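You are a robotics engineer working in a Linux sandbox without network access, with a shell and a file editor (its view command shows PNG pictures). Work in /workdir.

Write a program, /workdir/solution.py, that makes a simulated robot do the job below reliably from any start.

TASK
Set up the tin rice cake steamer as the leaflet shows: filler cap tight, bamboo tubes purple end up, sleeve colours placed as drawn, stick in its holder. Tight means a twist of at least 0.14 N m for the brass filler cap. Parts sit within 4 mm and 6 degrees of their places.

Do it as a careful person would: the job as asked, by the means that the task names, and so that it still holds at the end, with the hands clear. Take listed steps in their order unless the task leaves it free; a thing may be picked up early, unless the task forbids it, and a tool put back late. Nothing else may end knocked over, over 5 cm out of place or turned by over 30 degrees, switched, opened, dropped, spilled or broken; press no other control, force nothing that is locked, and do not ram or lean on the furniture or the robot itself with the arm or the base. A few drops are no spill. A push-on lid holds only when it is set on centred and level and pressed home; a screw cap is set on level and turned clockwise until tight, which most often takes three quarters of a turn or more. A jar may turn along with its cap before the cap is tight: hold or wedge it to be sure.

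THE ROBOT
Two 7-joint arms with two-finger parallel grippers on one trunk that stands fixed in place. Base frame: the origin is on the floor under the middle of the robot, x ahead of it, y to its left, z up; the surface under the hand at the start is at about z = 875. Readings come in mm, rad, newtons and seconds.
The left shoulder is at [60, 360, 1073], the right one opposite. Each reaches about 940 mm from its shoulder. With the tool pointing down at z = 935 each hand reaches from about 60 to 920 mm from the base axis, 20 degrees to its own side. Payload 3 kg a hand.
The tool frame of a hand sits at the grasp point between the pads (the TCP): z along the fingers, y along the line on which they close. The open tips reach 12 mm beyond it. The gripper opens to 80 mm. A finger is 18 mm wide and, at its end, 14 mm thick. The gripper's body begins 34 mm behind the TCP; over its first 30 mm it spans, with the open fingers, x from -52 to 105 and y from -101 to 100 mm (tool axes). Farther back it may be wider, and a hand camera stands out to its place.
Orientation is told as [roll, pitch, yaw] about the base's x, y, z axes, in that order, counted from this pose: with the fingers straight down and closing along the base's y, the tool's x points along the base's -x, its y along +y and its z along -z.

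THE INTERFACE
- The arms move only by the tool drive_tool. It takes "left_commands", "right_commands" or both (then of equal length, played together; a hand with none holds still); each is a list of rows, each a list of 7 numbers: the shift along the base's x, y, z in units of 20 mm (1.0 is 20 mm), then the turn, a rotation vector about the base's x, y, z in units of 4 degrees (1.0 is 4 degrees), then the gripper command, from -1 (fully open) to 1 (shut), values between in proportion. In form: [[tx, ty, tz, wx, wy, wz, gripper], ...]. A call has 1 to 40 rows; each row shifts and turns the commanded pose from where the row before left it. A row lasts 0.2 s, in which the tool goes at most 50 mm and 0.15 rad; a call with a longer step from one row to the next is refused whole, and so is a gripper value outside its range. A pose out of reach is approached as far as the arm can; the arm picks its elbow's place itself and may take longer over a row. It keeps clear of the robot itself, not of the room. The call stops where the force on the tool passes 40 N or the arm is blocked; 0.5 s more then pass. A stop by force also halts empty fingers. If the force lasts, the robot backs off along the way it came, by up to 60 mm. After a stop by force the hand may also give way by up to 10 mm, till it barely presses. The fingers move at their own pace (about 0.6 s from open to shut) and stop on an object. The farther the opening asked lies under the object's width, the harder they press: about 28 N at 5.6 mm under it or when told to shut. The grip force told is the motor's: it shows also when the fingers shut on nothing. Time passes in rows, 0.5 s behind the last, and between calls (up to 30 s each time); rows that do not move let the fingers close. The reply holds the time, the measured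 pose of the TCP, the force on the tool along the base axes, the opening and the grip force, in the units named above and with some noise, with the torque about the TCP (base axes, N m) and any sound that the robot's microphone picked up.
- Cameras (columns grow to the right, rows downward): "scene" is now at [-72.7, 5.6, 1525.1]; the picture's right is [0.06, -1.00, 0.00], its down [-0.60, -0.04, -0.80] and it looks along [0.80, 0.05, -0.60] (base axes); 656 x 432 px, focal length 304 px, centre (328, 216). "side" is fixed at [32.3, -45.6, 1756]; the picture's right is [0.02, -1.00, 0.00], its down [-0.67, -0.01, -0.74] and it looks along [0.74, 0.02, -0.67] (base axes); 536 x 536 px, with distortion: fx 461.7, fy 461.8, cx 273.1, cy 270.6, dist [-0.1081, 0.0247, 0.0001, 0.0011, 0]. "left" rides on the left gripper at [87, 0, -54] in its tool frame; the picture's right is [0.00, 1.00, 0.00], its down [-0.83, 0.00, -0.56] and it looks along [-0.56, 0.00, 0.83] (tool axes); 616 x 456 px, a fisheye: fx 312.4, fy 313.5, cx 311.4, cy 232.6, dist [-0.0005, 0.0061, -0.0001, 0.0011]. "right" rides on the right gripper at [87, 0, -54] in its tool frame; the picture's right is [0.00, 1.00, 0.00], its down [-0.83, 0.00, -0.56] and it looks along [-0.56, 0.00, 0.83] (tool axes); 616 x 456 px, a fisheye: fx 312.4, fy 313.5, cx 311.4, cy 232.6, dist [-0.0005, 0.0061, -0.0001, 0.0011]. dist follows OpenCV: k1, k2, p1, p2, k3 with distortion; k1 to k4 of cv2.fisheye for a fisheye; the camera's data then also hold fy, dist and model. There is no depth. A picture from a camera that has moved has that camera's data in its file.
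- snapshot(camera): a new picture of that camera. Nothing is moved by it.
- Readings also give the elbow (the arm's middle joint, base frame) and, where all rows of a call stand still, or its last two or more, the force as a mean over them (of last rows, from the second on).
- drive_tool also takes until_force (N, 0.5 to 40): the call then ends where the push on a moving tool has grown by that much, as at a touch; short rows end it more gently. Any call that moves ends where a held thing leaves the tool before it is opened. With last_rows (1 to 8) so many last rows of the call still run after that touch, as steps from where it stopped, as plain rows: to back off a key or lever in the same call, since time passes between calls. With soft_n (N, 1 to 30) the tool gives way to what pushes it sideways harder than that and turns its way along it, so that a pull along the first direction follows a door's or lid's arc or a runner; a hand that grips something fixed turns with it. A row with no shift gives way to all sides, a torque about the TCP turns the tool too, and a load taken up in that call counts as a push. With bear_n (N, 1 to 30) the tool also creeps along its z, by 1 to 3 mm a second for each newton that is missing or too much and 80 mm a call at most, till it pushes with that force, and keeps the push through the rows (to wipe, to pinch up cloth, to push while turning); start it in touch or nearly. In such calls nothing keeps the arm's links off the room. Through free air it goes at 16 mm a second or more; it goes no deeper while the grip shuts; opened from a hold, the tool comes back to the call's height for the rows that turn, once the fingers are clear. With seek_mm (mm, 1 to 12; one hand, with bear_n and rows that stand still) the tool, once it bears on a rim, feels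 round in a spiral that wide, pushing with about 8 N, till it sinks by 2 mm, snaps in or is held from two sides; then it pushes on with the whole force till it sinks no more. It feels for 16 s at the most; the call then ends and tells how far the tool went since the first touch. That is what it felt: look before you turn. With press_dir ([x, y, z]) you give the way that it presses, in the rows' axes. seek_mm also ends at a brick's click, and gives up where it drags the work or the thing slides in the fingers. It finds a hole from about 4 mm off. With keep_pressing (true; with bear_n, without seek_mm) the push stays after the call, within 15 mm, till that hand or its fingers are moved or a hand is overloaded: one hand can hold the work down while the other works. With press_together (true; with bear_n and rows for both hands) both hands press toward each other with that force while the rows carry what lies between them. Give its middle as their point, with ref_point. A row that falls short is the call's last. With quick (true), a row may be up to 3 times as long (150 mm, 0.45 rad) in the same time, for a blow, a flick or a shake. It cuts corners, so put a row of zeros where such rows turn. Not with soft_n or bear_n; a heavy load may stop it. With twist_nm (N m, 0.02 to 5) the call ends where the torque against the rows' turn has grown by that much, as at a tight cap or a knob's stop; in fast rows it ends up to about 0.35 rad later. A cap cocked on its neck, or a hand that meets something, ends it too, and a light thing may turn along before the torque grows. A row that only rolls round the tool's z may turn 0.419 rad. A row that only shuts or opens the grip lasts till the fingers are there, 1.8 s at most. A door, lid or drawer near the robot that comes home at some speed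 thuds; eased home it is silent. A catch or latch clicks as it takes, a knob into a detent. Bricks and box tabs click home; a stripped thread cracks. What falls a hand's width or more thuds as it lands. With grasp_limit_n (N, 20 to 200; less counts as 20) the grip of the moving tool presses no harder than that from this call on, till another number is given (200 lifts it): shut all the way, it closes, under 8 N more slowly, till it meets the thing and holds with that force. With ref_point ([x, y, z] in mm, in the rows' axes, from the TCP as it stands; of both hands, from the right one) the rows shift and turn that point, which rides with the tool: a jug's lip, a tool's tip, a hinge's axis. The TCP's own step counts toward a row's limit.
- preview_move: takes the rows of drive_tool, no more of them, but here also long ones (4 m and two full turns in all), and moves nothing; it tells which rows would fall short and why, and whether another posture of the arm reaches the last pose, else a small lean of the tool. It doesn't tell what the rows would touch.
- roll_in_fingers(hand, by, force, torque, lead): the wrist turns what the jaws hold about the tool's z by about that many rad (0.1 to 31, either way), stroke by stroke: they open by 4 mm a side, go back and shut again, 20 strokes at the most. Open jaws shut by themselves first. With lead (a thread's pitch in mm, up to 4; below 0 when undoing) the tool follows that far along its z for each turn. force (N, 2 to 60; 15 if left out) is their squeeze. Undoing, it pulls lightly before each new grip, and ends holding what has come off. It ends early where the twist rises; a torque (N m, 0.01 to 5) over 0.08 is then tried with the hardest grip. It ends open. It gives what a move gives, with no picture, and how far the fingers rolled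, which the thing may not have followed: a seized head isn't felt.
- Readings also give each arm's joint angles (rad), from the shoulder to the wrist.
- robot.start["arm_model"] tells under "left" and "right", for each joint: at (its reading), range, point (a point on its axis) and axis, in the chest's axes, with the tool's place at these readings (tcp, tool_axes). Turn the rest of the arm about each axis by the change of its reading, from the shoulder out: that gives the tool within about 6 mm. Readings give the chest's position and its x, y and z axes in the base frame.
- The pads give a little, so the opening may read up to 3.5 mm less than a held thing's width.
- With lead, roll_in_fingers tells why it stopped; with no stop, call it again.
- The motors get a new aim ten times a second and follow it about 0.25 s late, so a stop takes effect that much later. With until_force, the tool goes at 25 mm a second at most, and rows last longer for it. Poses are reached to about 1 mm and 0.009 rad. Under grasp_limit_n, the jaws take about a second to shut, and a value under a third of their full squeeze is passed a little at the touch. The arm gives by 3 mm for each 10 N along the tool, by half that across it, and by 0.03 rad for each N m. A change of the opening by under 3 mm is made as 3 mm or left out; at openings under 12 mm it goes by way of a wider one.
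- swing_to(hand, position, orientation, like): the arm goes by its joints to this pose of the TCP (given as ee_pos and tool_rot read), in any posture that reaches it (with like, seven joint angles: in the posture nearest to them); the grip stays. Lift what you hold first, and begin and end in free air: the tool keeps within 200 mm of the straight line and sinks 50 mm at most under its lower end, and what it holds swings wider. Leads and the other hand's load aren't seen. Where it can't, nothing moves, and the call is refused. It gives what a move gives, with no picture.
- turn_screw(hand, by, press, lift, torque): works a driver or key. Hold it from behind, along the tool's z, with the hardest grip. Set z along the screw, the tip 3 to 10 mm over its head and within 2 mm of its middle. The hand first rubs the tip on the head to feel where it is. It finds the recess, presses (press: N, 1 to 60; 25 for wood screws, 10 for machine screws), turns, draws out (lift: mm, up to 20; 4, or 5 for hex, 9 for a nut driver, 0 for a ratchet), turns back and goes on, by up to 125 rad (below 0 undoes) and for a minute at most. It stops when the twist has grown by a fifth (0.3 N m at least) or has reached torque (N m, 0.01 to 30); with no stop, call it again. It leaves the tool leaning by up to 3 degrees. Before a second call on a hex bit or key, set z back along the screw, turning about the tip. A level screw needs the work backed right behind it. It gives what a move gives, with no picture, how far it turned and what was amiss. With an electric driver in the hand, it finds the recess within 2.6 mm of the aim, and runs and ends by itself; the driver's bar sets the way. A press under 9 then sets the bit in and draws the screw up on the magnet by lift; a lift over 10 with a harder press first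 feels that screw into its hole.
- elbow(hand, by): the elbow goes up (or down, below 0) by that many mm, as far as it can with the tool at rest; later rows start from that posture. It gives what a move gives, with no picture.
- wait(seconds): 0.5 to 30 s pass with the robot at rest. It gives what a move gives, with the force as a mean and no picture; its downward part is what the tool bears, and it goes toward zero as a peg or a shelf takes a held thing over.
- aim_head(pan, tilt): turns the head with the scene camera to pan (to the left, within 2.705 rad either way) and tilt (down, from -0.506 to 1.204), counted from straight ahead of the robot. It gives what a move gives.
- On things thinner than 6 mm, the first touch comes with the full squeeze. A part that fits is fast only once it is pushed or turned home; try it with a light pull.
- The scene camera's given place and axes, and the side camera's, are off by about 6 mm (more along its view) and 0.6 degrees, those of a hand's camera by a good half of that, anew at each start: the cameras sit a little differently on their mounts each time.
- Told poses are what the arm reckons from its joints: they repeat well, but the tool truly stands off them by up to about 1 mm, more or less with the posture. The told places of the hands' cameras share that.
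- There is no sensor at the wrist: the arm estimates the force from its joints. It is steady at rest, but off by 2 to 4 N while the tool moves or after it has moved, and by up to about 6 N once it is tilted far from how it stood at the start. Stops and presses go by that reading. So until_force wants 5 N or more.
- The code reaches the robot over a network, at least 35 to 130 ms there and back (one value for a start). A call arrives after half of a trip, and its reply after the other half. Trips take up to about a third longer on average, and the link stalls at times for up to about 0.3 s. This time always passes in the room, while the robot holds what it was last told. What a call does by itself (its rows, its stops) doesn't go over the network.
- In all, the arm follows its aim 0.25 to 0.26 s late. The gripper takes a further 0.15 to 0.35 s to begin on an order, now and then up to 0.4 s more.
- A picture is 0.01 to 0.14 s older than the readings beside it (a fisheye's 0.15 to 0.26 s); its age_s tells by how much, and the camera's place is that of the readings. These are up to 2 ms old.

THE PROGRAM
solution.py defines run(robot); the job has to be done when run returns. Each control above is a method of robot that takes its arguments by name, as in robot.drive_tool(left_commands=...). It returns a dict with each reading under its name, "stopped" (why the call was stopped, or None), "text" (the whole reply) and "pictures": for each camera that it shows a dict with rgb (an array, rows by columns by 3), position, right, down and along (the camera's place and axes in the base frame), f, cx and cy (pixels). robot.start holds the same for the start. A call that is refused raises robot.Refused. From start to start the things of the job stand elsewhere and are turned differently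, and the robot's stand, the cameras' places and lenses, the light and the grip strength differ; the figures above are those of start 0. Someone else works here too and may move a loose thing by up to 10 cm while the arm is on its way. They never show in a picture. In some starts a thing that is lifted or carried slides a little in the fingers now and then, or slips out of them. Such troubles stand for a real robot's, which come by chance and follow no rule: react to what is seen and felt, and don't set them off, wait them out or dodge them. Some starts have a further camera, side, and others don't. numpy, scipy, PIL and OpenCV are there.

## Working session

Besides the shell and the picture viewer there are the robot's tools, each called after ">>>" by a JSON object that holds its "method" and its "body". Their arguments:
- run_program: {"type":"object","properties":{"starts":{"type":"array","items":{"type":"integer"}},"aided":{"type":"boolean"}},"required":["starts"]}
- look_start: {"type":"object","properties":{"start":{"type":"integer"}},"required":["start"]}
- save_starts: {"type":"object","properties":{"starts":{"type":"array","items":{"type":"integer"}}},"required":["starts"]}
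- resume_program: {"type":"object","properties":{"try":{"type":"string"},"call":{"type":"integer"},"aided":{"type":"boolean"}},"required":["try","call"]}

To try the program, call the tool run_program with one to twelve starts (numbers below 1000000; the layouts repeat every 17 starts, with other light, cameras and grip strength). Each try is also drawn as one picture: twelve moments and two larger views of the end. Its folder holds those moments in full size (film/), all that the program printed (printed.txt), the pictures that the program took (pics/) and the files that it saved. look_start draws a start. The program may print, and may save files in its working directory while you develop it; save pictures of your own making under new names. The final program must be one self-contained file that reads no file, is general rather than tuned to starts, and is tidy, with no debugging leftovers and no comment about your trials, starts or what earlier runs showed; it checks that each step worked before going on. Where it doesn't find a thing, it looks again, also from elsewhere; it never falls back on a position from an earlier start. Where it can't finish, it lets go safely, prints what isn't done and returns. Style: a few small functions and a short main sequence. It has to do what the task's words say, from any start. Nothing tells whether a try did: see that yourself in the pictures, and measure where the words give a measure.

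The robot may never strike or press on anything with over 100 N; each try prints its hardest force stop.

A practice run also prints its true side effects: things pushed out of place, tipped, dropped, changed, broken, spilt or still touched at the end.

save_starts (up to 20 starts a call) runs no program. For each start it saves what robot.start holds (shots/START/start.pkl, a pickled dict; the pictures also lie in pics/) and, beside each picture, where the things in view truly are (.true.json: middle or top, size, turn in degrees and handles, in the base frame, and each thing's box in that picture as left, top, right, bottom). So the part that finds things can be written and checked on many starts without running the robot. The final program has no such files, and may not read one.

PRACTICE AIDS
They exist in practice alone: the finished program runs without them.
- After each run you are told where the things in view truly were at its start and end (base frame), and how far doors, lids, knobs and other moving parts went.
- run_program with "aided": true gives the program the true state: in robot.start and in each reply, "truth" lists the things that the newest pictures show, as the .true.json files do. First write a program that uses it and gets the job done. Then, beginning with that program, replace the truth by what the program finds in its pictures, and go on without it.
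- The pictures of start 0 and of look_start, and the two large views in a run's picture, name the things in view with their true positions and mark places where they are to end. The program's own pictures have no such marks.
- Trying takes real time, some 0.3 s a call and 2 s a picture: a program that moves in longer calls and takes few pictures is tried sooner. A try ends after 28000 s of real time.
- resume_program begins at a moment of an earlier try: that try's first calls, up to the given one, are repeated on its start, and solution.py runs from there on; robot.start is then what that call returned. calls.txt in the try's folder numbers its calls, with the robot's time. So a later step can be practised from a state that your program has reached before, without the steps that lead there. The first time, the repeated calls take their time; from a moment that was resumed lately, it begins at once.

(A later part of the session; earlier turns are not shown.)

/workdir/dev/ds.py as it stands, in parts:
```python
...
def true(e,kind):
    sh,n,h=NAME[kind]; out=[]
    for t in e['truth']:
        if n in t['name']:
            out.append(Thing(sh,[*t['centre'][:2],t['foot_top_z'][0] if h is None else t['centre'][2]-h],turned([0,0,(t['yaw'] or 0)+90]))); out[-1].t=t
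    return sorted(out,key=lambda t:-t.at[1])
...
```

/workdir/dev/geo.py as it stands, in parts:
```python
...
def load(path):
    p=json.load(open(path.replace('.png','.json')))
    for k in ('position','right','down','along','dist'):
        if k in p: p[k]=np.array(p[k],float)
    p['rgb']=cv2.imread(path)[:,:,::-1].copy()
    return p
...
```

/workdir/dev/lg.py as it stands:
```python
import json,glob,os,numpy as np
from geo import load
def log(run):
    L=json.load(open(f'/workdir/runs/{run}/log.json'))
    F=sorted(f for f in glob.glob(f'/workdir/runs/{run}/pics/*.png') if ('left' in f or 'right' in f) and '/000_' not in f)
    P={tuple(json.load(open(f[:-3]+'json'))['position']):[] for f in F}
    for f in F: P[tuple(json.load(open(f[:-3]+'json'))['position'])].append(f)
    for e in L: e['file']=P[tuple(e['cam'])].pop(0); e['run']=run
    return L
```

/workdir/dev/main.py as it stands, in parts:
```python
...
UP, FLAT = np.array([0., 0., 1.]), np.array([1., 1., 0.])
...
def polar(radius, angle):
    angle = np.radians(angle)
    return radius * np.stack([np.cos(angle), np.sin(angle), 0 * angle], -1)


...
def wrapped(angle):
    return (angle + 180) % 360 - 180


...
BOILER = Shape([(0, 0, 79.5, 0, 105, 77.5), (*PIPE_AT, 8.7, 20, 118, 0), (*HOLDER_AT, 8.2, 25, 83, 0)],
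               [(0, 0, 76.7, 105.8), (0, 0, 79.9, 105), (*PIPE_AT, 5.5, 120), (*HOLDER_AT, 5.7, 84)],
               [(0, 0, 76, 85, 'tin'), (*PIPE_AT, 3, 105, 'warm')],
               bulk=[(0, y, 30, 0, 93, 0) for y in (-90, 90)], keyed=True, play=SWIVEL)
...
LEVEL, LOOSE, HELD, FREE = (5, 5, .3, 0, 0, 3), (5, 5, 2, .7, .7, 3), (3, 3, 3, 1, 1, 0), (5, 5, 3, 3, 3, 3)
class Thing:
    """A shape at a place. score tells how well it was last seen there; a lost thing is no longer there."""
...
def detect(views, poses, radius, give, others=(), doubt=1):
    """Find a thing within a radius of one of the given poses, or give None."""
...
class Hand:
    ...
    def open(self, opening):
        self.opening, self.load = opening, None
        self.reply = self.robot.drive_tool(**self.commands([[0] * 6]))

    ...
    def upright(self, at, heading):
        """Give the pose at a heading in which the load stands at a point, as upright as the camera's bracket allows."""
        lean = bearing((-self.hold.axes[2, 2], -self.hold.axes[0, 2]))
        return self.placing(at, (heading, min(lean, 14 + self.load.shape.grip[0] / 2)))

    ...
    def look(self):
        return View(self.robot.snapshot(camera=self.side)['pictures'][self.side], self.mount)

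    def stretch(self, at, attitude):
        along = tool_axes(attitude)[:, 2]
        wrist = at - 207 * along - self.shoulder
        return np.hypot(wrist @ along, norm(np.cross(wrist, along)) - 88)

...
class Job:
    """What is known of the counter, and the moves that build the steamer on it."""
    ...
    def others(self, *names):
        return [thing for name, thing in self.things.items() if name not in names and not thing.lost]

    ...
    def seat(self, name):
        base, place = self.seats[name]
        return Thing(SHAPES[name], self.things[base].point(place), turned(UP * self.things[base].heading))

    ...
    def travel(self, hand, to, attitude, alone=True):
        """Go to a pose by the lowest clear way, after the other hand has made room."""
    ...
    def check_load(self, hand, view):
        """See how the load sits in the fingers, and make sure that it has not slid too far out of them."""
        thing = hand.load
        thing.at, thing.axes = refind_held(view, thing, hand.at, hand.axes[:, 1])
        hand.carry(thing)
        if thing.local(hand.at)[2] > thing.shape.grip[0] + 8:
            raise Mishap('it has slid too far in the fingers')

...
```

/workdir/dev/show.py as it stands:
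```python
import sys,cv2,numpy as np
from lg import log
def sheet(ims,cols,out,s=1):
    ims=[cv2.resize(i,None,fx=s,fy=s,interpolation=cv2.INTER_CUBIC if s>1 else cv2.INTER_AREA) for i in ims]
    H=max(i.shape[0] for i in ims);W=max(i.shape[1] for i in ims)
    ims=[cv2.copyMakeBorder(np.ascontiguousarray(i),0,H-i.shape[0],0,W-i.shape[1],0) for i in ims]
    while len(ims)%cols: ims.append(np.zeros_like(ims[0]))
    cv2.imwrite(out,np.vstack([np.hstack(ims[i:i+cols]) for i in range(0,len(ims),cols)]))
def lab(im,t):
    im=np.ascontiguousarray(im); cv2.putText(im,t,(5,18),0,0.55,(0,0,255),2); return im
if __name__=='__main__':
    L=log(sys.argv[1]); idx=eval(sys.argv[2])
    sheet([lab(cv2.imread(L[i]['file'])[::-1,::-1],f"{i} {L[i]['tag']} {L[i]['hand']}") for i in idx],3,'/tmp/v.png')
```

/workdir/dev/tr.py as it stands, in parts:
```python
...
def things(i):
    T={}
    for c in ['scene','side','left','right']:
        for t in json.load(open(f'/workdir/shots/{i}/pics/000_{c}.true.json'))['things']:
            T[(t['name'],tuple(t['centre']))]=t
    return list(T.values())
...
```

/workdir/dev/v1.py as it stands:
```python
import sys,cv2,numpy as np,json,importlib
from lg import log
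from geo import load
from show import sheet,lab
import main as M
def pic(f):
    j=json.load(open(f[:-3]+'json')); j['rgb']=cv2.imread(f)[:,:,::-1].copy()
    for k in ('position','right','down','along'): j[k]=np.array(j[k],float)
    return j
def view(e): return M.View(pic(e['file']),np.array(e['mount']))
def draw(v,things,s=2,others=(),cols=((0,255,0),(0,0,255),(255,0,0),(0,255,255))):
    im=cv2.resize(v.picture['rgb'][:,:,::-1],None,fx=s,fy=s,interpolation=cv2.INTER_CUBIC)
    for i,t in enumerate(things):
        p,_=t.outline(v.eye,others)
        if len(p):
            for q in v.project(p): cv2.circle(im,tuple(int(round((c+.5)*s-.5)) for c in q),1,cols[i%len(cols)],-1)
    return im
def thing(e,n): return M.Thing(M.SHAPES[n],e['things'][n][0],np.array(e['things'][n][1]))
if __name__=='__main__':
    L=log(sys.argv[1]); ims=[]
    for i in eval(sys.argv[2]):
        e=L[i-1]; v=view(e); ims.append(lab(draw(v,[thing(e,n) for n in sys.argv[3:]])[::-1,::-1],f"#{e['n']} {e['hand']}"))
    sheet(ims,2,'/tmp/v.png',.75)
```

View /workdir/runs/035_start28/film.png

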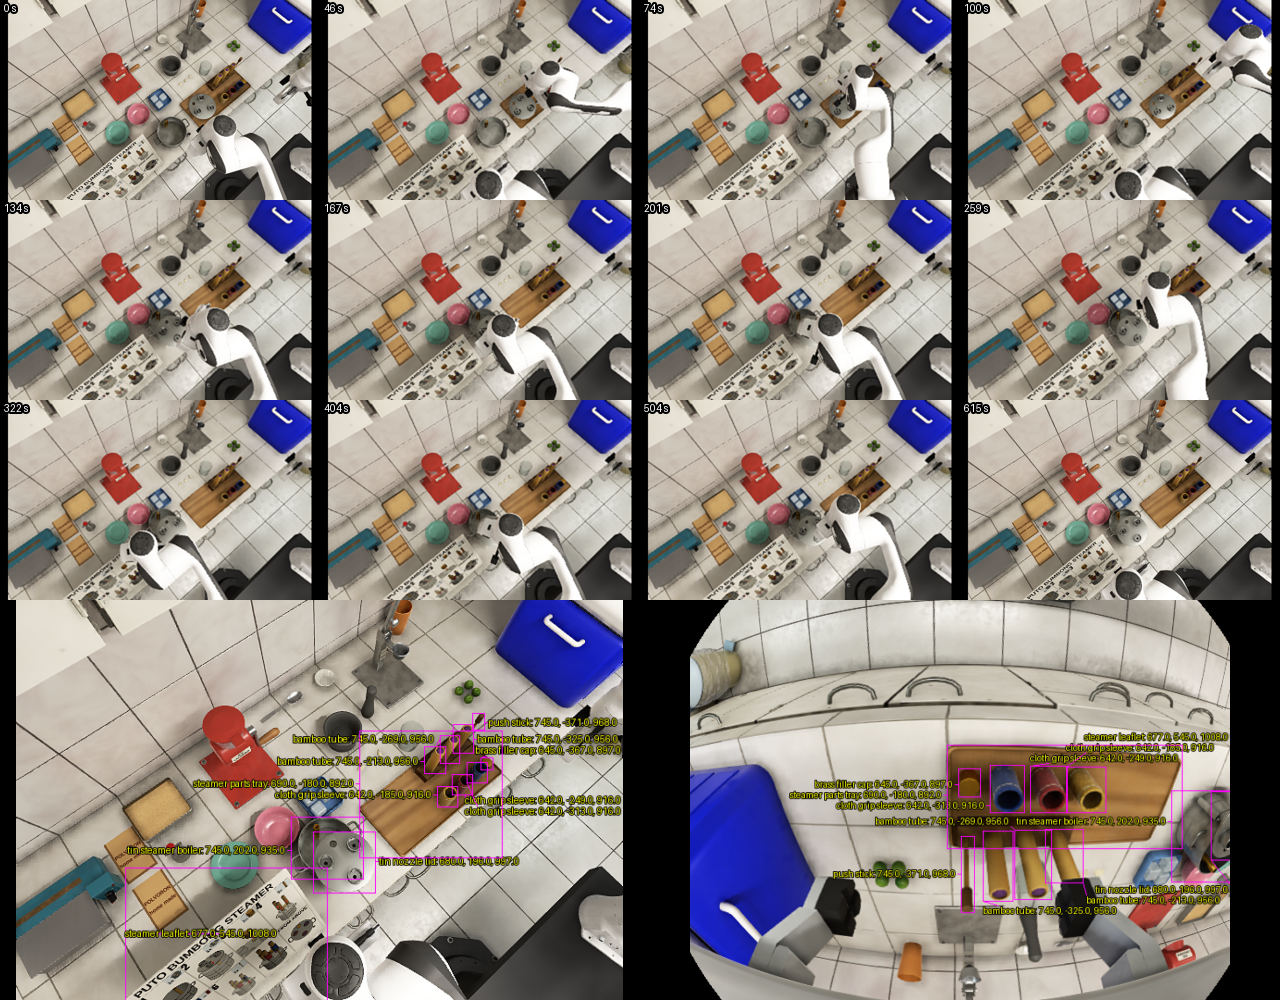

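```bash
cd /workdir; dev/py - <<'E'
from v1 import *
L=log('035_start28')
for e in L[12:26]:
    print(e['n'],e['hand'],e['caller'][-2:],[(t['name'][:12],t['centre'],t['yaw']) for t in e['truth'] if 'boiler' in t['name'] or 'lid' in t['name']])
ims=[lab(draw(view(L[i]),[thing(L[i],'boiler')])[::-1,::-1],str(i+1)) for i in (16,17,18,19)]
sheet(ims,2,'/tmp/v.png',.6)
E
grep -n "" runs/035_start28/calls.txt | sed -n 55,85p | cut -c1-150; dev/ex 035_start28 "put on the lid: it is not" 70 160 | grep -v "SEE lid\|SEE stick"
```

```text
13 left ['read_leaflet', 'look_at'] [('tin steamer ', [679.0, 196.0, 935.0], -96.0), ('tin nozzle l', [690.0, -62.0, 898.0], -55.0)]
14 left ['measure_boiler', 'look_at'] [('tin steamer ', [679.0, 196.0, 935.0], -96.0), ('tin nozzle l', [690.0, -62.0, 898.0], -55.0)]
15 left ['measure_boiler', 'look_at'] [('tin steamer ', [679.0, 196.0, 935.0], -96.0), ('tin nozzle l', [690.0, -62.0, 898.0], -55.0)]
16 right ['refresh', 'look_at'] [('tin steamer ', [679.0, 196.0, 935.0], -96.0), ('tin nozzle l', [690.0, -62.0, 898.0], -55.0)]
17 left ['fetch', 'pick'] [('tin steamer ', [745.0, 202.0, 935.0], -97.0), ('tin nozzle l', [690.0, -62.0, 898.0], -55.0)]
18 left ['fetch', 'pick'] [('tin steamer ', [745.0, 202.0, 935.0], -97.0), ('tin nozzle l', [690.0, -62.0, 942.0], -55.0)]
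19 left ['install', 'insert'] [('tin steamer ', [745.0, 202.0, 935.0], -97.0), ('tin nozzle l', [657.0, 6.0, 1026.0], -97.0)]
20 left ['inspect', 'look_at'] [('tin steamer ', [745.0, 202.0, 935.0], -97.0), ('tin nozzle l', [680.0, 196.0, 997.0], -97.0)]
21 left ['inspect', 'look_at'] [('tin steamer ', [745.0, 202.0, 935.0], -97.0), ('tin nozzle l', [680.0, 196.0, 997.0], -97.0)]
22 left ['inspect', 'look_at'] [('tin steamer ', [745.0, 202.0, 935.0], -97.0), ('tin nozzle l', [680.0, 196.0, 997.0], -97.0)]
23 left ['inspect', 'look_at'] [('tin steamer ', [745.0, 202.0, 935.0], -97.0), ('tin nozzle l', [680.0, 196.0, 997.0], -97.0)]
24 left ['measure_boiler', 'look_at'] [('tin steamer ', [745.0, 202.0, 935.0], -97.0), ('tin nozzle l', [680.0, 196.0, 997.0], -97.0)]
25 left ['measure_boiler', 'look_at'] [('tin steamer ', [745.0, 202.0, 935.0], -97.0), ('tin nozzle l', [680.0, 196.0, 997.0], -97.0)]
26 left ['lookouts', 'look_at'] [('tin steamer ', [745.0, 202.0, 935.0], -97.0), ('tin nozzle l', [680.0, 196.0, 997.0], -97.0)]
55:55 104.2 s preview_move
56:56 105.4 s drive_tool
57:57 109.8 s drive_tool
58:58 109.9 s snapshot
59:59 111.5 s drive_tool
60:60 114.1 s drive_tool
61:61 115.8 s drive_tool
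62:62 117.8 s drive_tool
63:63 117.9 s snapshot
64:64 118.2 s preview_move
65:65 120.7 s drive_tool
66:66 120.8 s snapshot
67:67 123.3 s drive_tool
68:68 126.2 s drive_tool
69:69 127.4 s drive_tool
70:70 129.0 s drive_tool
71:71 133.6 s drive_tool
72:72 134.8 s drive_tool
73:73 134.9 s snapshot
74:74 137.7 s drive_tool
75:75 138.5 s drive_tool
76:76 138.6 s snapshot
77:77 141.0 s wait
78:78 141.8 s drive_tool
79:79 142.6 s drive_tool
80:80 145.3 s drive_tool
81:81 146.1 s drive_tool
82:82 146.2 s snapshot
83:83 148.9 s drive_tool
84:84 149.7 s drive_tool
85:85 149.8 s snapshot
put on the lid: it is not in its place
   SEE boiler #24 left r14 0.02 LOW by sight [682.  195.6 875. ] d[ 2.5 -0.2 -0. ] tilt 0.0 ERR [-63.   -6.4  -0. ] tt 0 dyaw 0.4 0.1s
   SEE boiler #24 left r14 0.03 LOW by sight [681.9 198.1 875. ] d[2.4 2.3 0. ] tilt 0.0 ERR [-63.1  -3.9   0. ] tt 0 dyaw -4.7 0.1s
   SEE boiler #24 left r14 0.11 LOW by sight [681.8 191.3 875. ] d[ 2.3 -4.5 -0. ] tilt 0.0 ERR [-63.2 -10.7  -0. ] tt 0 dyaw 5.2 0.1s
   SEE rim #26 left r300 0.51 by search [467.9 454.7 875.2] d tilt 0.3  1.4s
   SEE boiler #26 left r3 0.38 LOW by search [468.3 457.7 875.3] d[0.4 3.  0.1] tilt 0.1 ERR [-276.8  255.7    0.3] tt 0 dyaw -174.4 0.7s
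   SEE rim #28 left r300 0.40 LOW by search [744.9 200.5 875.3] d tilt 0.3  1.4s
   SEE rim #30 left r300 0.42 by search [746.8 201.2 874.7] d tilt 0.3  1.4s
   SEE boiler #30 left r3 0.36 LOW by search [745.6 202.  874.8] d[-1.1  0.9  0.1] tilt 0.1 ERR [ 0.7 -0.  -0.2] tt 0 dyaw 0.0 0.7s
   SEE rim #32 left r300 0.43 by search [745.1 201.4 875.1] d tilt 0.1  1.6s
   SEE boiler #32 left r3 0.38 LOW by search [745.1 200.8 874.5] d[ 0.1 -0.5 -0.6] tilt 0.3 ERR [ 0.2 -0.8 -0.5] tt 0 dyaw 0.4 0.7s
   SEE rim #34 left r300 0.48 by search [744.9 201.8 875.8] d tilt 0.0  1.4s
   SEE boiler #34 left r3 0.42 LOW by search [744.5 201.9 875.8] d[-0.4  0.1  0. ] tilt 0.2 ERR [-0.2 -0.1  0.8] tt 0 dyaw 0.7 0.7s
put on the lid: cannot find the boiler
   SEE boiler #38 left r14 0.09 LOW by sight [690.1 196.  875. ] d[10.6  0.1 -0. ] tilt 0.0 ERR [-54.9  -6.   -0. ] tt 0 dyaw -2.6 0.1s
   SEE boiler #38 left r14 0.01 LOW by sight [681.8 197.3 875. ] d[ 2.2  1.5 -0. ] tilt 0.0 ERR [-63.2  -4.7  -0. ] tt 0 dyaw -4.3 0.1s
   SEE boiler #38 left r14 0.07 LOW by sight [690.1 196.5 875. ] d[10.5  0.7  0. ] tilt 0.0 ERR [-54.9  -5.5   0. ] tt 0 dyaw 5.2 0.1s
   SEE rim #40 left r300 0.50 by search [468.1 456.7 875.2] d tilt 0.3  1.4s
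   SEE boiler #40 left r3 0.36 LOW by search [467.6 459.3 875.4] d[-0.4  2.6  0.2] tilt 0.4 ERR [-277.8  257.4    0.4] tt 0 dyaw -123.1 0.7s
   SEE rim #42 left r300 0.41 LOW by search [744.8 201.  875.4] d tilt 0.2  1.3s
   SEE rim #44 left r300 0.41 LOW by search [745.7 201.6 875.8] d tilt 0.1  1.4s
   SEE rim #46 left r300 0.44 by search [745.  200.8 875.3] d tilt 0.2  1.4s
   SEE boiler #46 left r3 0.38 LOW by search [744.7 200.5 874.7] d[-0.3 -0.3 -0.6] tilt 0.5 ERR [-0.1 -1.1 -0.3] tt 0 dyaw 0.3 0.7s
   SEE rim #48 left r300 0.48 by search [744.9 201.6 875.7] d tilt 0.2  1.3s
   SEE boiler #48 left r3 0.42 by search [744.7 201.8 875.7] d[-0.3  0.2 -0. ] tilt 0.2 ERR [-0.2 -0.2  0.7] tt 0 dyaw 0.6 0.7s
put on the lid: the boiler has moved
   SEE boiler #50 left r14 0.75 by sight [745.4 201.4 875. ] d[ 0.7 -0.4  0. ] tilt 0.0 ERR [ 0.4 -0.6  0. ] tt 0 dyaw 0.3 0.1s
   SEE boiler #50 left r14 0.75 by sight [745.4 201.4 875. ] d[ 0.7 -0.4  0. ] tilt 0.0 ERR [ 0.4 -0.6  0. ] tt 0 dyaw 0.2 0.1s
   SEE boiler #50 left r14 0.75 by sight [745.3 201.4 875. ] d[ 0.7 -0.4  0. ] tilt 0.0 ERR [ 0.3 -0.6  0. ] tt 0 dyaw 0.4 0.1s
   SEE tube #52 right r8 0.81 by sight [ 743.3 -212.7  882.1] d[ 2.5  3.  -0. ] tilt 0.1 ERR [-1.7  0.4  1.1] tt 0 0.0s
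   SEE tube #52 right r8 0.82 by sight [ 743.3 -268.5  881.9] d[ 2.2  3.4 -0. ] tilt 0.0 ERR [-1.6  0.5  0.9] tt 0 0.0s
   SEE tube #52 right r8 0.77 by sight [ 743.8 -324.7  881.9] d[ 2.3  3.6 -0. ] tilt 0.2 ERR [-1.2  0.5  0.9] tt 0 0.0s
   SEE sleeve #52 right r8 0.70 by sight [ 640.4 -248.1  882.3] d[3.1 3.7 0. ] tilt 0.3 ERR [-1.5  0.9  1.3] tt 0 0.0s
   SEE sleeve #52 right r8 0.79 by sight [ 640.2 -311.9  882.5] d[2.9 3.5 0. ] tilt 0.2 ERR [-1.7  1.   1.5] tt 0 0.0s
   SEE sleeve #52 right r8 0.72 by sight [ 640.4 -184.7  882.6] d[3. 3. 0.] tilt 0.2 ERR [-1.5  0.4  1.6] tt 0 0.0s
   SEE cap #52 right r8 0.76 by sight [ 644.2 -366.2  881. ] d[3.4 3.9 0. ] tilt 0.0 ERR [-0.9  0.8  0. ] tt 0 0.0s
   SEE rim #53 left r300 0.36 LOW by search [860.9 -71.7 881. ] d tilt 0.0  1.0s
   SEE rim #55 left r300 0.36 LOW by search [879.6 113.  881.1] d tilt 0.2  1.0s
   SEE rim #57 left r300 0.24 LOW by search [864.7 -13.5 881.1] d tilt 0.1  1.1s
   SEE rim #59 left r300 0.45 by search [654.3 -29.  880.9] d tilt 0.0  1.1s
   SEE rim #61 left r300 0.35 LOW by search [865.6 -64.6 881.1] d tilt 0.1  1.1s
put on the lid: cannot find the lid
   SEE boiler #63 left r14 0.47 by sight [745.6 201.4 875. ] d[0.2 0.  0. ] tilt 0.0 ERR [ 0.6 -0.6  0. ] tt 0 dyaw 0.2 0.1s
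   SEE boiler #63 left r14 0.47 by sight [745.6 201.5 875. ] d[ 0.3  0.1 -0. ] tilt 0.0 ERR [ 0.6 -0.5 -0. ] tt 0 dyaw 0.1 0.1s
   SEE boiler #63 left r14 0.41 LOW by sight [745.2 198.2 875. ] d[-0.2 -3.2  0. ] tilt 0.0 ERR [ 0.2 -3.8  0. ] tt 0 dyaw 3.6 0.1s
   SEE tube #65 right r8 0.80 by sight [ 743.2 -212.7  882.1] d[ 2.4  3.  -0. ] tilt 0.1 ERR [-1.7  0.4  1.1] tt 0 0.0s
   SEE tube #65 right r8 0.81 by sight [ 743.4 -268.5  881.9] d[ 2.3  3.5 -0. ] tilt 0.0 ERR [-1.6  0.6  0.9] tt 0 0.0s
   SEE tube #65 right r8 0.77 by sight [ 743.6 -324.6  881.9] d[ 2.1  3.7 -0. ] tilt 0.2 ERR [-1.4  0.6  0.9] tt 0 0.0s
   SEE sleeve #65 right r8 0.70 by sight [ 640.4 -248.3  882.3] d[3.1 3.6 0. ] tilt 0.3 ERR [-1.5  0.8  1.3] tt 0 0.0s
   SEE sleeve #65 right r8 0.79 by sight [ 640.2 -312.   882.5] d[3.  3.5 0. ] tilt 0.2 ERR [-1.7  1.   1.5] tt 0 0.0s
   SEE sleeve #65 right r8 0.72 by sight [ 640.5 -184.7  882.6] d[3.1 3.  0. ] tilt 0.2 ERR [-1.4  0.4  1.6] tt 0 0.0s
```

View /tmp/v.png

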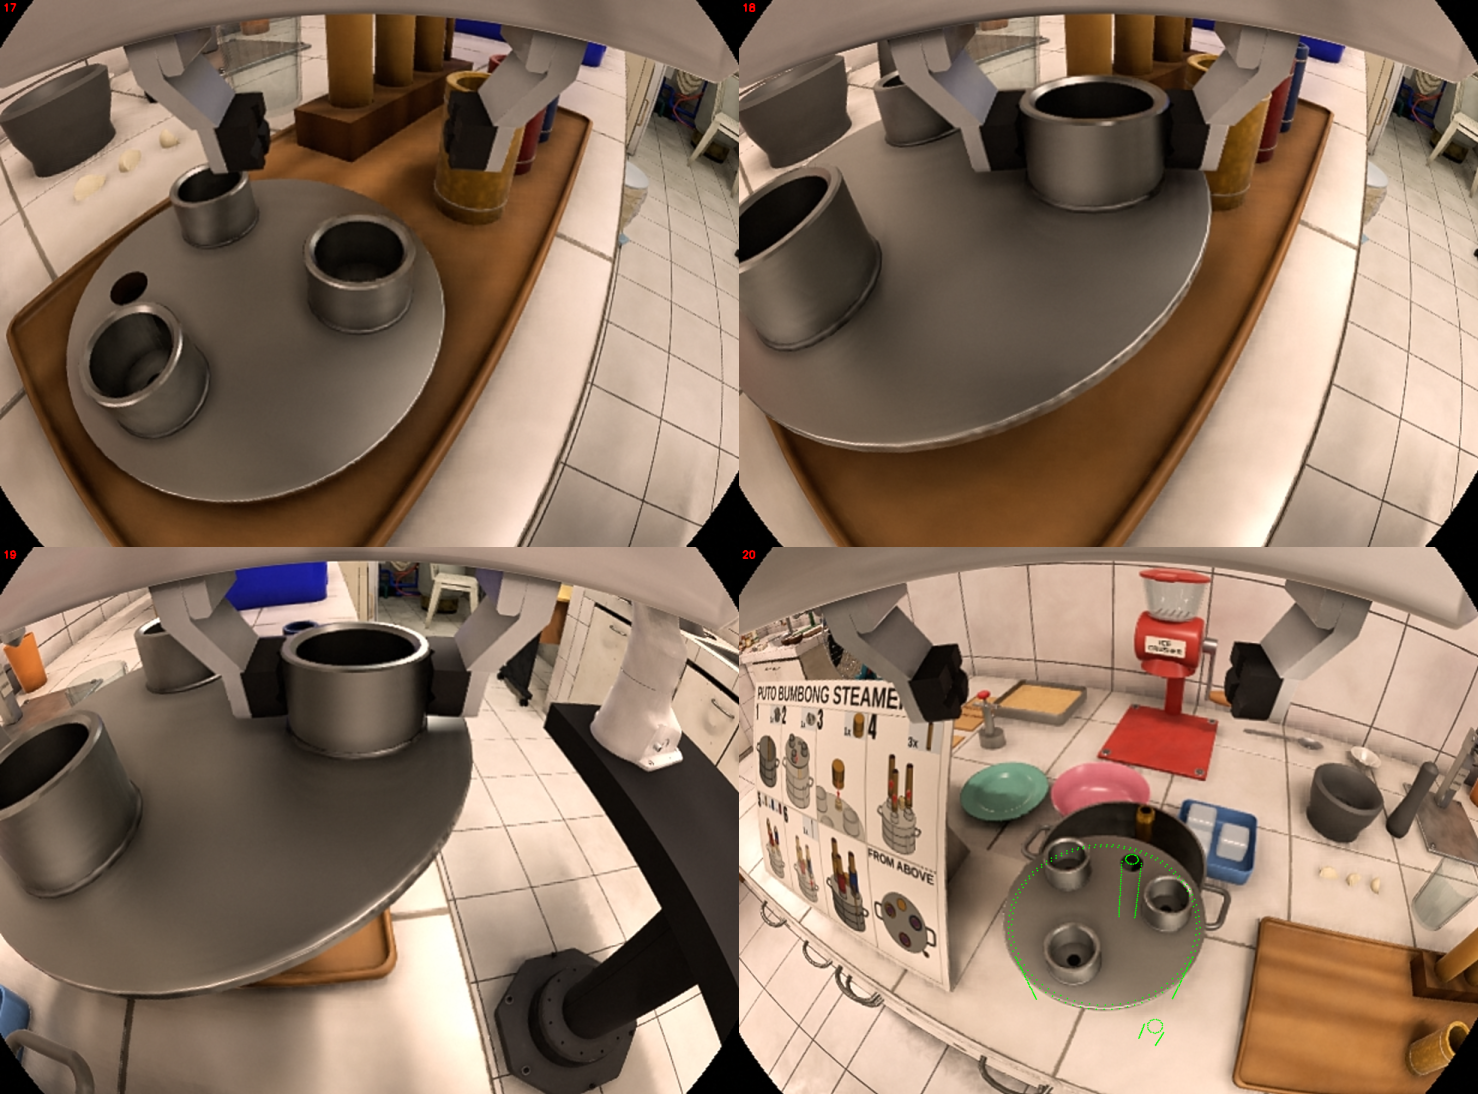

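```bash
cd /workdir; cat > dev/mv.py <<'E'
import json,glob,numpy as np,sys
for f in sorted(glob.glob('runs/*/log.json')):
    try: L=json.load(open(f))
    except Exception: continue
    if not L or 'truth' not in L[0]: continue
    last={}
    for k,e in enumerate(L):
        for t in e['truth']:
            if not t.get('centre'): continue
            n=t['name']
            if not any(w in n for w in ('boiler','lid','cap','tray','leaflet','sleeve','stick')) or 'crusher' in n: continue
            c=np.array(t['centre'])
            seen=last.setdefault(n,[])
            if seen and min(np.linalg.norm(c-s) for s in seen)>25 and abs(c[2]-seen[0][2])<8 and (t.get('tilt') or 0)<10:
                if 'sleeve' in n and (len(seen)<3): pass
                else:
                    near=np.linalg.norm((c-np.array(e.get('tcp',[0,0,0])))[:2])
                    if near>25 or 'boiler' in n: print(f.split('/')[1],k+1,n,c,'from',min(seen,key=lambda s:np.linalg.norm(c-s)),e.get('hand'),e.get('caller',[''])[-2:],L[k-1].get('hand'),L[k-1].get('caller',[''])[-2:])
            if not seen or min(np.linalg.norm(c-s) for s in seen)>10: seen.append(c)
E
dev/py dev/mv.py | cut -c1-200 | awk '!/03[13]_|02[6-9]_|030_/' | head -50
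```

```text
021_start1 64 cloth grip sleeve [692. -55. 916.] from [709.  16. 916.] left [''] right ['']
021_start6 20 cloth grip sleeve [ 662. -255.  916.] from [ 633. -252.  916.] right [''] left ['']
024_start13 75 cloth grip sleeve [ 643. -163.  916.] from [ 639. -190.  916.] right [''] right ['']
024_start2 20 cloth grip sleeve [ 702. -226.  916.] from [ 647. -196.  916.] right [''] left ['']
025_start2 24 brass filler cap [663.   8. 897.] from [ 653. -314.  897.] left ['in_place', 'look_at'] right ['pass_over', 'pick']
025_start2 63 cloth grip sleeve [663.   8. 916.] from [ 644. -132.  916.] left ['in_place', 'look_at'] right ['pass_over', 'pick']
025_start5 24 brass filler cap [674.   8. 897.] from [ 629. -305.  897.] left ['in_place', 'look_at'] right ['pass_over', 'pick']
025_start5 63 cloth grip sleeve [675.  11. 916.] from [ 640. -123.  916.] left ['in_place', 'look_at'] right ['pass_over', 'pick']
025_start5 71 cloth grip sleeve [ 674. -126.  916.] from [ 640. -123.  916.] right ['pass_over', 'pick'] right ['pass_over', 'pick']
032_start7 75 cloth grip sleeve [ 642. -292.  916.] from [ 627. -258.  916.] right ['fetch', 'pick'] right ['refresh', 'look_at']
034_start19 23 cloth grip sleeve [ 705. -246.  916.] from [ 649. -260.  916.] right ['fetch', 'pick'] right ['refresh', 'look_at']
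034_start32 23 cloth grip sleeve [ 692. -332.  916.] from [ 654. -308.  916.] right ['fetch', 'pick'] right ['refresh', 'look_at']
035_start28 17 tin steamer boiler [745. 202. 935.] from [679. 196. 935.] left ['fetch', 'pick'] right ['refresh', 'look_at']
```

```bash
cd /workdir; for d in runs/03[245]_*; do sed -n '/STEP put on the lid/,/STEP put on the cap/p' $d/out.txt | grep 'STOP left insert' | sed 's/\[/ /g; s/\]/ /g' | awk -v d=$(basename $d) '{printf "%s %.1f | ", d, $6-$10-9}'; done; echo; dev/ex 035_start46 "LOAD lid" 14 190; dev/ex 035_start43 "STEP tighten" 24 190
```

```text
032_start12 0.9 | 032_start13 0.8 | 032_start3 -0.4 | 032_start6 19.4 | 032_start6 18.9 | 032_start6 1.0 | 032_start7 1.2 | 032_start9 0.0 | 034_start19 -0.3 | 034_start21 0.9 | 034_start25 18.8 | 034_start25 19.2 | 034_start25 1.7 | 034_start27 0.7 | 034_start28 20.9 | 034_start28 21.2 | 034_start28 20.4 | 034_start28 -0.6 | 034_start30 -0.4 | 034_start31 0.8 | 034_start32 0.3 | 034_start33 20.9 | 034_start33 20.0 | 034_start33 22.5 | 034_start33 21.0 | 034_start33 20.9 | 034_start33 19.7 | 034_start33 21.5 | 034_start33 20.1 | 034_start33 21.0 | 034_start33 21.3 | 034_start33 -0.5 | 034_start35 17.7 | 034_start35 20.7 | 034_start35 16.1 | 034_start35 1.0 | 035_start25 1.3 | 035_start27 0.2 | 035_start28 7.0 | 035_start32 -0.6 | 035_start37 0.4 | 035_start40 0.6 | 035_start43 -0.2 | 035_start46 19.4 | 035_start46 20.6 | 035_start46 0.2 | 
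   LOAD lid #18 left 0.57 tcp in thing [ -0.2 -49.2  26.1] tilt 0.3 w 38.9 ERR [-0.   1.6  0.9] tt 0 dyaw 0.5
   CHOOSE left [616.3 245.2 999.3] [-89.6  10. ] room 53.3 stretch 501
   LOAD lid #19 left 0.51 tcp in thing [  0.1 -49.6  24.5] tilt 0.9 w 38.9 ERR [-0.5  1.7  0.7] tt 0 dyaw 0.5
   STOP left insert [ 616.3  245.5 1017.5] to [616.  244.9 989.1] [-89.6   9.9] F [ 0.6 -0.6 -1.8] w 38.9 stopped in row 8 (left hand): the force on th 
   LOAD lid #20 left 0.54 tcp in thing [ -0.7 -50.   25.7] tilt 0.7 w 38.9 ERR [0.3 1.5 0.8] tt 1 dyaw 0.4
   STOP left insert [ 617.8  245.9 1019.9] to [617.5 245.7 990.3] [-89.8  10. ] F [ 0.7 -0.9 -1.1] w 38.9 stopped in row 7 (left hand): the force on th 
   LOAD lid #21 left 0.54 tcp in thing [ -0.7 -49.7  25.5] tilt 0.5 w 38.9 ERR [0.6 1.4 0.3] tt 0 dyaw 0.4
   STOP left insert [613.8 245.5 999.2] to [614.1 245.7 990. ] [-89.5  10.1] F [ 1.2  0.8 -0.1] w 38.9 stopped in row 14 (left hand): the force on t 
   SEE lid #22 left r10 0.62 by sight [664.3 244.8 972.6] d[-1.1 -0.6 -0.4] tilt 0.4 ERR [ 0.2  0.8 -0.4] tt 0 dyaw 1.0 0.1s
   SEE lid #22 left r10 0.62 by sight [664.2 244.7 972.6] d[-1.1 -0.6 -0.4] tilt 0.4 ERR [ 0.1  0.8 -0.4] tt 0 dyaw 0.9 0.1s
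   SEE lid #22 left r10 0.62 by sight [664.3 244.8 972.5] d[-1.1 -0.6 -0.5] tilt 0.4 ERR [ 0.2  0.8 -0.5] tt 0 dyaw 1.0 0.1s
STEP put on the cap 154.2 cpu 32
   SEE tube #24 right r8 0.80 by sight [ 747.3 -163.3  879.2] d[10.6  3.4  0. ] tilt 0.2 ERR [ 2.  -0.3 -1.8] tt 0 0.0s
   SEE tube #24 right r8 0.84 by sight [ 746.4 -220.2  879. ] d[11.   2.3  0. ] tilt 0.1 ERR [ 1.3 -1.1 -2. ] tt 0 0.0s
STEP tighten the cap 208.4 cpu 34
   SEE holder #30 right r8 0.51 by sight [601.3 125.1 959. ] d[-1.1  1.  -0. ] tilt 0.0  0.0s
   SEE lid #31 left r8 0.73 by sight [668.6 193.9 973.2] d[-0.5  0.1  0.2] tilt 0.0 ERR [-0.4 -0.1  0.2] tt 0 dyaw -0.4 0.0s
   SEE lid #31 left r8 0.41 by sight [668.8 194.6 973.1] d[-0.3  0.8  0.1] tilt 0.0 ERR [-0.2  0.6  0.1] tt 0 dyaw -5.1 0.0s
   SEE lid #31 left r8 0.43 by sight [668.6 194.  973. ] d[-0.4  0.1  0. ] tilt 0.0 ERR [-0.4 -0.   0. ] tt 0 dyaw 4.7 0.0s
   STOP left tighten [ 723.   190.1 1015.6] to [ 723.4  189.8 1015.5] [19.5 12. ] F [-0.1  0.3 -0.4] w 30.8 stopped in row 7 (left hand): the torque grew 
   TORQUE -0.01 [ 5.5 12. ]
   STOP left tighten [ 723.5  189.9 1015.6] to [ 723.4  189.8 1015.5] [-65.2  12.2] F [-0.4  0.1 -1.8] w 30.8 stopped in row 19 (left hand): the torque gre 
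   TORQUE 0.01 [-79.2  12.2]
   STOP left tighten [ 723.5  189.2 1015.5] to [ 723.4  189.8 1015.5] [-52.  12.] F [-1.1  1.  -2. ] w 30.5 stopped in row 17 (left hand): the torque gre 
   TORQUE 0.00 [-66.  12.]
   STOP left tighten [ 723.1  188.8 1015.7] to [ 723.4  189.8 1015.5] [ 0.3 12.1] F [ 0.5  0.6 -1.5] w 30.5 stopped in row 9 (left hand): the torque grew 
   TORQUE 0.42 [-13.7  12.1]
   TORQUE 0.46 [41. 12.]
   SHORT right tighten [ 558.5   82.9 1000.8] to [ 559.5   81.3 1001.6] [47.4 44.6] F [-0.8 -0.5 -1.2] w 35.8  [0.358, 0.311, 0.368, 2.232, -0.026, -0.154, -0.134]
   SEE rim #32 left r12 0.62 by sight [668.9 193.3 972.8] d[ 0.4 -0.7 -0.2] tilt 0.0  0.1s
   SEE rim #32 left r12 0.62 by sight [669.  193.3 972.8] d[ 0.4 -0.7 -0.2] tilt 0.0  0.1s
   SEE rim #32 left r12 0.62 by sight [668.9 193.3 972.9] d[ 0.4 -0.7 -0.1] tilt 0.0  0.1s
   SEE cap #32 left r10 0.72 by sight [724.  187.9 982.9] d[ 0.4 -0.1 -1.1] tilt 0.2 ERR [ 0.  -0.1 -1.1] tt 0 0.0s
STEP put in the left tube 389.1 cpu 35
   SEE tube #34 right r8 0.78 by sight [ 729.7 -213.7  882.3] d[ 5.9  0.2 -0. ] tilt 0.0 ERR [-0.3  0.3  1.3] tt 0 0.0s
   SEE tube #34 right r8 0.81 by sight [ 728.4 -269.7  882.3] d[ 5.7  0.3 -0. ] tilt 0.0 ERR [-0.6  0.3  1.3] tt 0 0.0s
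   SEE tube #34 right r8 0.81 by sight [ 728.  -326.   881.6] d[ 6.3  0.6 -0. ] tilt 0.2 ERR [0.1 0.2 0.6] tt 0 0.0s
   SEE sleeve #34 right r8 0.71 by sight [ 625.8 -247.3  882.4] d[6.5 0.4 0. ] tilt 0.4 ERR [-0.9  0.6  1.4] tt 0 0.0s
```

```bash
cd /workdir; cat dev/lg.py; grep -n snapshot runs/035_start46/calls.txt | sed -n 17,21p; dev/py - <<'E'
import glob,json
for f in sorted(glob.glob('shots/*/pics/000_scene.true.json'),key=lambda f:int(f.split('/')[1]))[:17]:
    T=json.load(open(f)); T=T if isinstance(T,list) else T.get('things',T)
    print(f.split('/')[1],[(t.get('centre') or t.get('middle'),t.get('yaw')) for t in T if 'boiler' in t['name']],end='; ')
E
for k in cap tube stick; do echo; echo $k; for d in runs/03[245]_*; do sed -n "/STEP put .n the.* $k/,/STEP [tp].*\(tighten\|sleeve\|the cap \)/p" $d/out.txt | grep 'STOP .* insert' | sed 's/\[/ /g; s/\]/ /g' | awk '{printf "%.1f ", $6-$10-9}'; done; done
```

```text
import json,glob,os,numpy as np
from geo import load
def log(run):
    L=json.load(open(f'/workdir/runs/{run}/log.json'))
    F=sorted(f for f in glob.glob(f'/workdir/runs/{run}/pics/*.png') if ('left' in f or 'right' in f) and '/000_' not in f)
    P={tuple(json.load(open(f[:-3]+'json'))['position']):[] for f in F}
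    for f in F: P[tuple(json.load(open(f[:-3]+'json'))['position'])].append(f)
    for e in L: e['file']=P[tuple(e['cam'])].pop(0); e['run']=run
    return L
57:57 107.8 s snapshot
62:62 115.8 s snapshot
65:65 118.5 s snapshot
70:70 127.4 s snapshot
75:75 136.0 s snapshot
0 [([735.0, 253.0, 935.0], -95.0)]; 1 [([737.0, 242.0, 935.0], -86.0)]; 2 [([662.0, 239.0, 935.0], -90.0)]; 3 [([738.0, 192.0, 935.0], -85.0)]; 4 [([670.0, 188.0, 935.0], -84.0)]; 5 [([696.0, 241.0, 935.0], -87.0)]; 6 [([657.0, 251.0, 935.0], -91.0)]; 7 [([686.0, 253.0, 935.0], -96.0)]; 8 [([688.0, 307.0, 935.0], -89.0)]; 9 [([669.0, 194.0, 935.0], -94.0)]; 10 [([682.0, 203.0, 935.0], -95.0)]; 11 [([679.0, 196.0, 935.0], -96.0)]; 12 [([665.0, 245.0, 935.0], -90.0)]; 13 [([659.0, 211.0, 935.0], -91.0)]; 14 [([761.0, 153.0, 935.0], -89.0)]; 15 [([667.0, 195.0, 935.0], -94.0)]; 16 [([703.0, 235.0, 935.0], -87.0)]; 
cap
0.8 -0.5 -0.2 0.7 0.0 -0.5 0.2 -0.1 -0.2 -0.7 0.8 -1.0 0.0 -0.5 0.9 -0.8 -0.6 -0.2 -0.4 -1.4 -0.8 -0.6 0.2 
tube
0.5 1.3 1.2 1.0 0.4 0.7 0.9 0.6 0.5 -0.6 0.4 0.0 0.6 0.2 0.0 1.1 1.2 -0.2 0.1 0.7 -0.4 0.4 0.9 0.2 0.2 0.5 -0.3 0.4 0.2 -0.1 0.4 1.0 0.5 0.4 0.8 0.4 -0.2 -1.1 -0.4 -0.1 0.7 0.0 0.4 1.3 0.8 1.4 -0.7 -0.9 0.4 0.6 0.4 0.5 0.5 -0.1 1.2 0.8 -0.4 -0.7 0.3 0.6 0.2 0.4 1.1 0.0 -0.1 1.3 0.6 0.9 0.0 
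stick
0.1 0.3 -0.2 59.7 -0.2 0.2 1.1 0.7 1.1 61.3 61.0 -0.3 60.8 -0.2 61.9 62.7 62.9 -0.3 61.5 61.4 1.4 -1.0 -0.6 -0.6 -0.4 -1.3 0.5 0.1 
```

```bash
cd /workdir; cat > dev/x_boiler.py <<'E'

def _insert(self, hand, name):
    thing=hand.load; seat=self.seat(name)
    heading=hand.attitude[0] + wrapped(seat.heading - thing.heading)
    for up,ahead,left in ((36,190,0),(36,87,50),(36,87,70),(36,60,60),(36,115,60),(36,60,90),(70,87,60),(70,60,70)):
        pose=hand.upright(seat.at+up*UP+polar(ahead,heading)+polar(left,heading+90),heading)
        print('POSE',up,ahead,left,pose[0],f'stretch {hand.stretch(*pose):.0f}')
        try: self.travel(hand,*pose)
        except Mishap as m: print(m); continue
        view=hand.look(); self.check_load(hand,view)
        b=self.things['boiler']
        detect([view],[b],8,LEVEL,self.others('boiler'),.5)
        for d in polar(45,np.arange(0,360,90)): detect([view],[Thing(BOILER,b.at+d,b.axes)],8,LEVEL,self.others('boiler'),.5)
    _ins(self,hand,name)
    raise SystemError('stop')
_ins=Job.insert; Job.insert=_insert
E
cat dev/main.py dev/tail.py dev/x_boiler.py > solution.py
```

```text
(no output)
```

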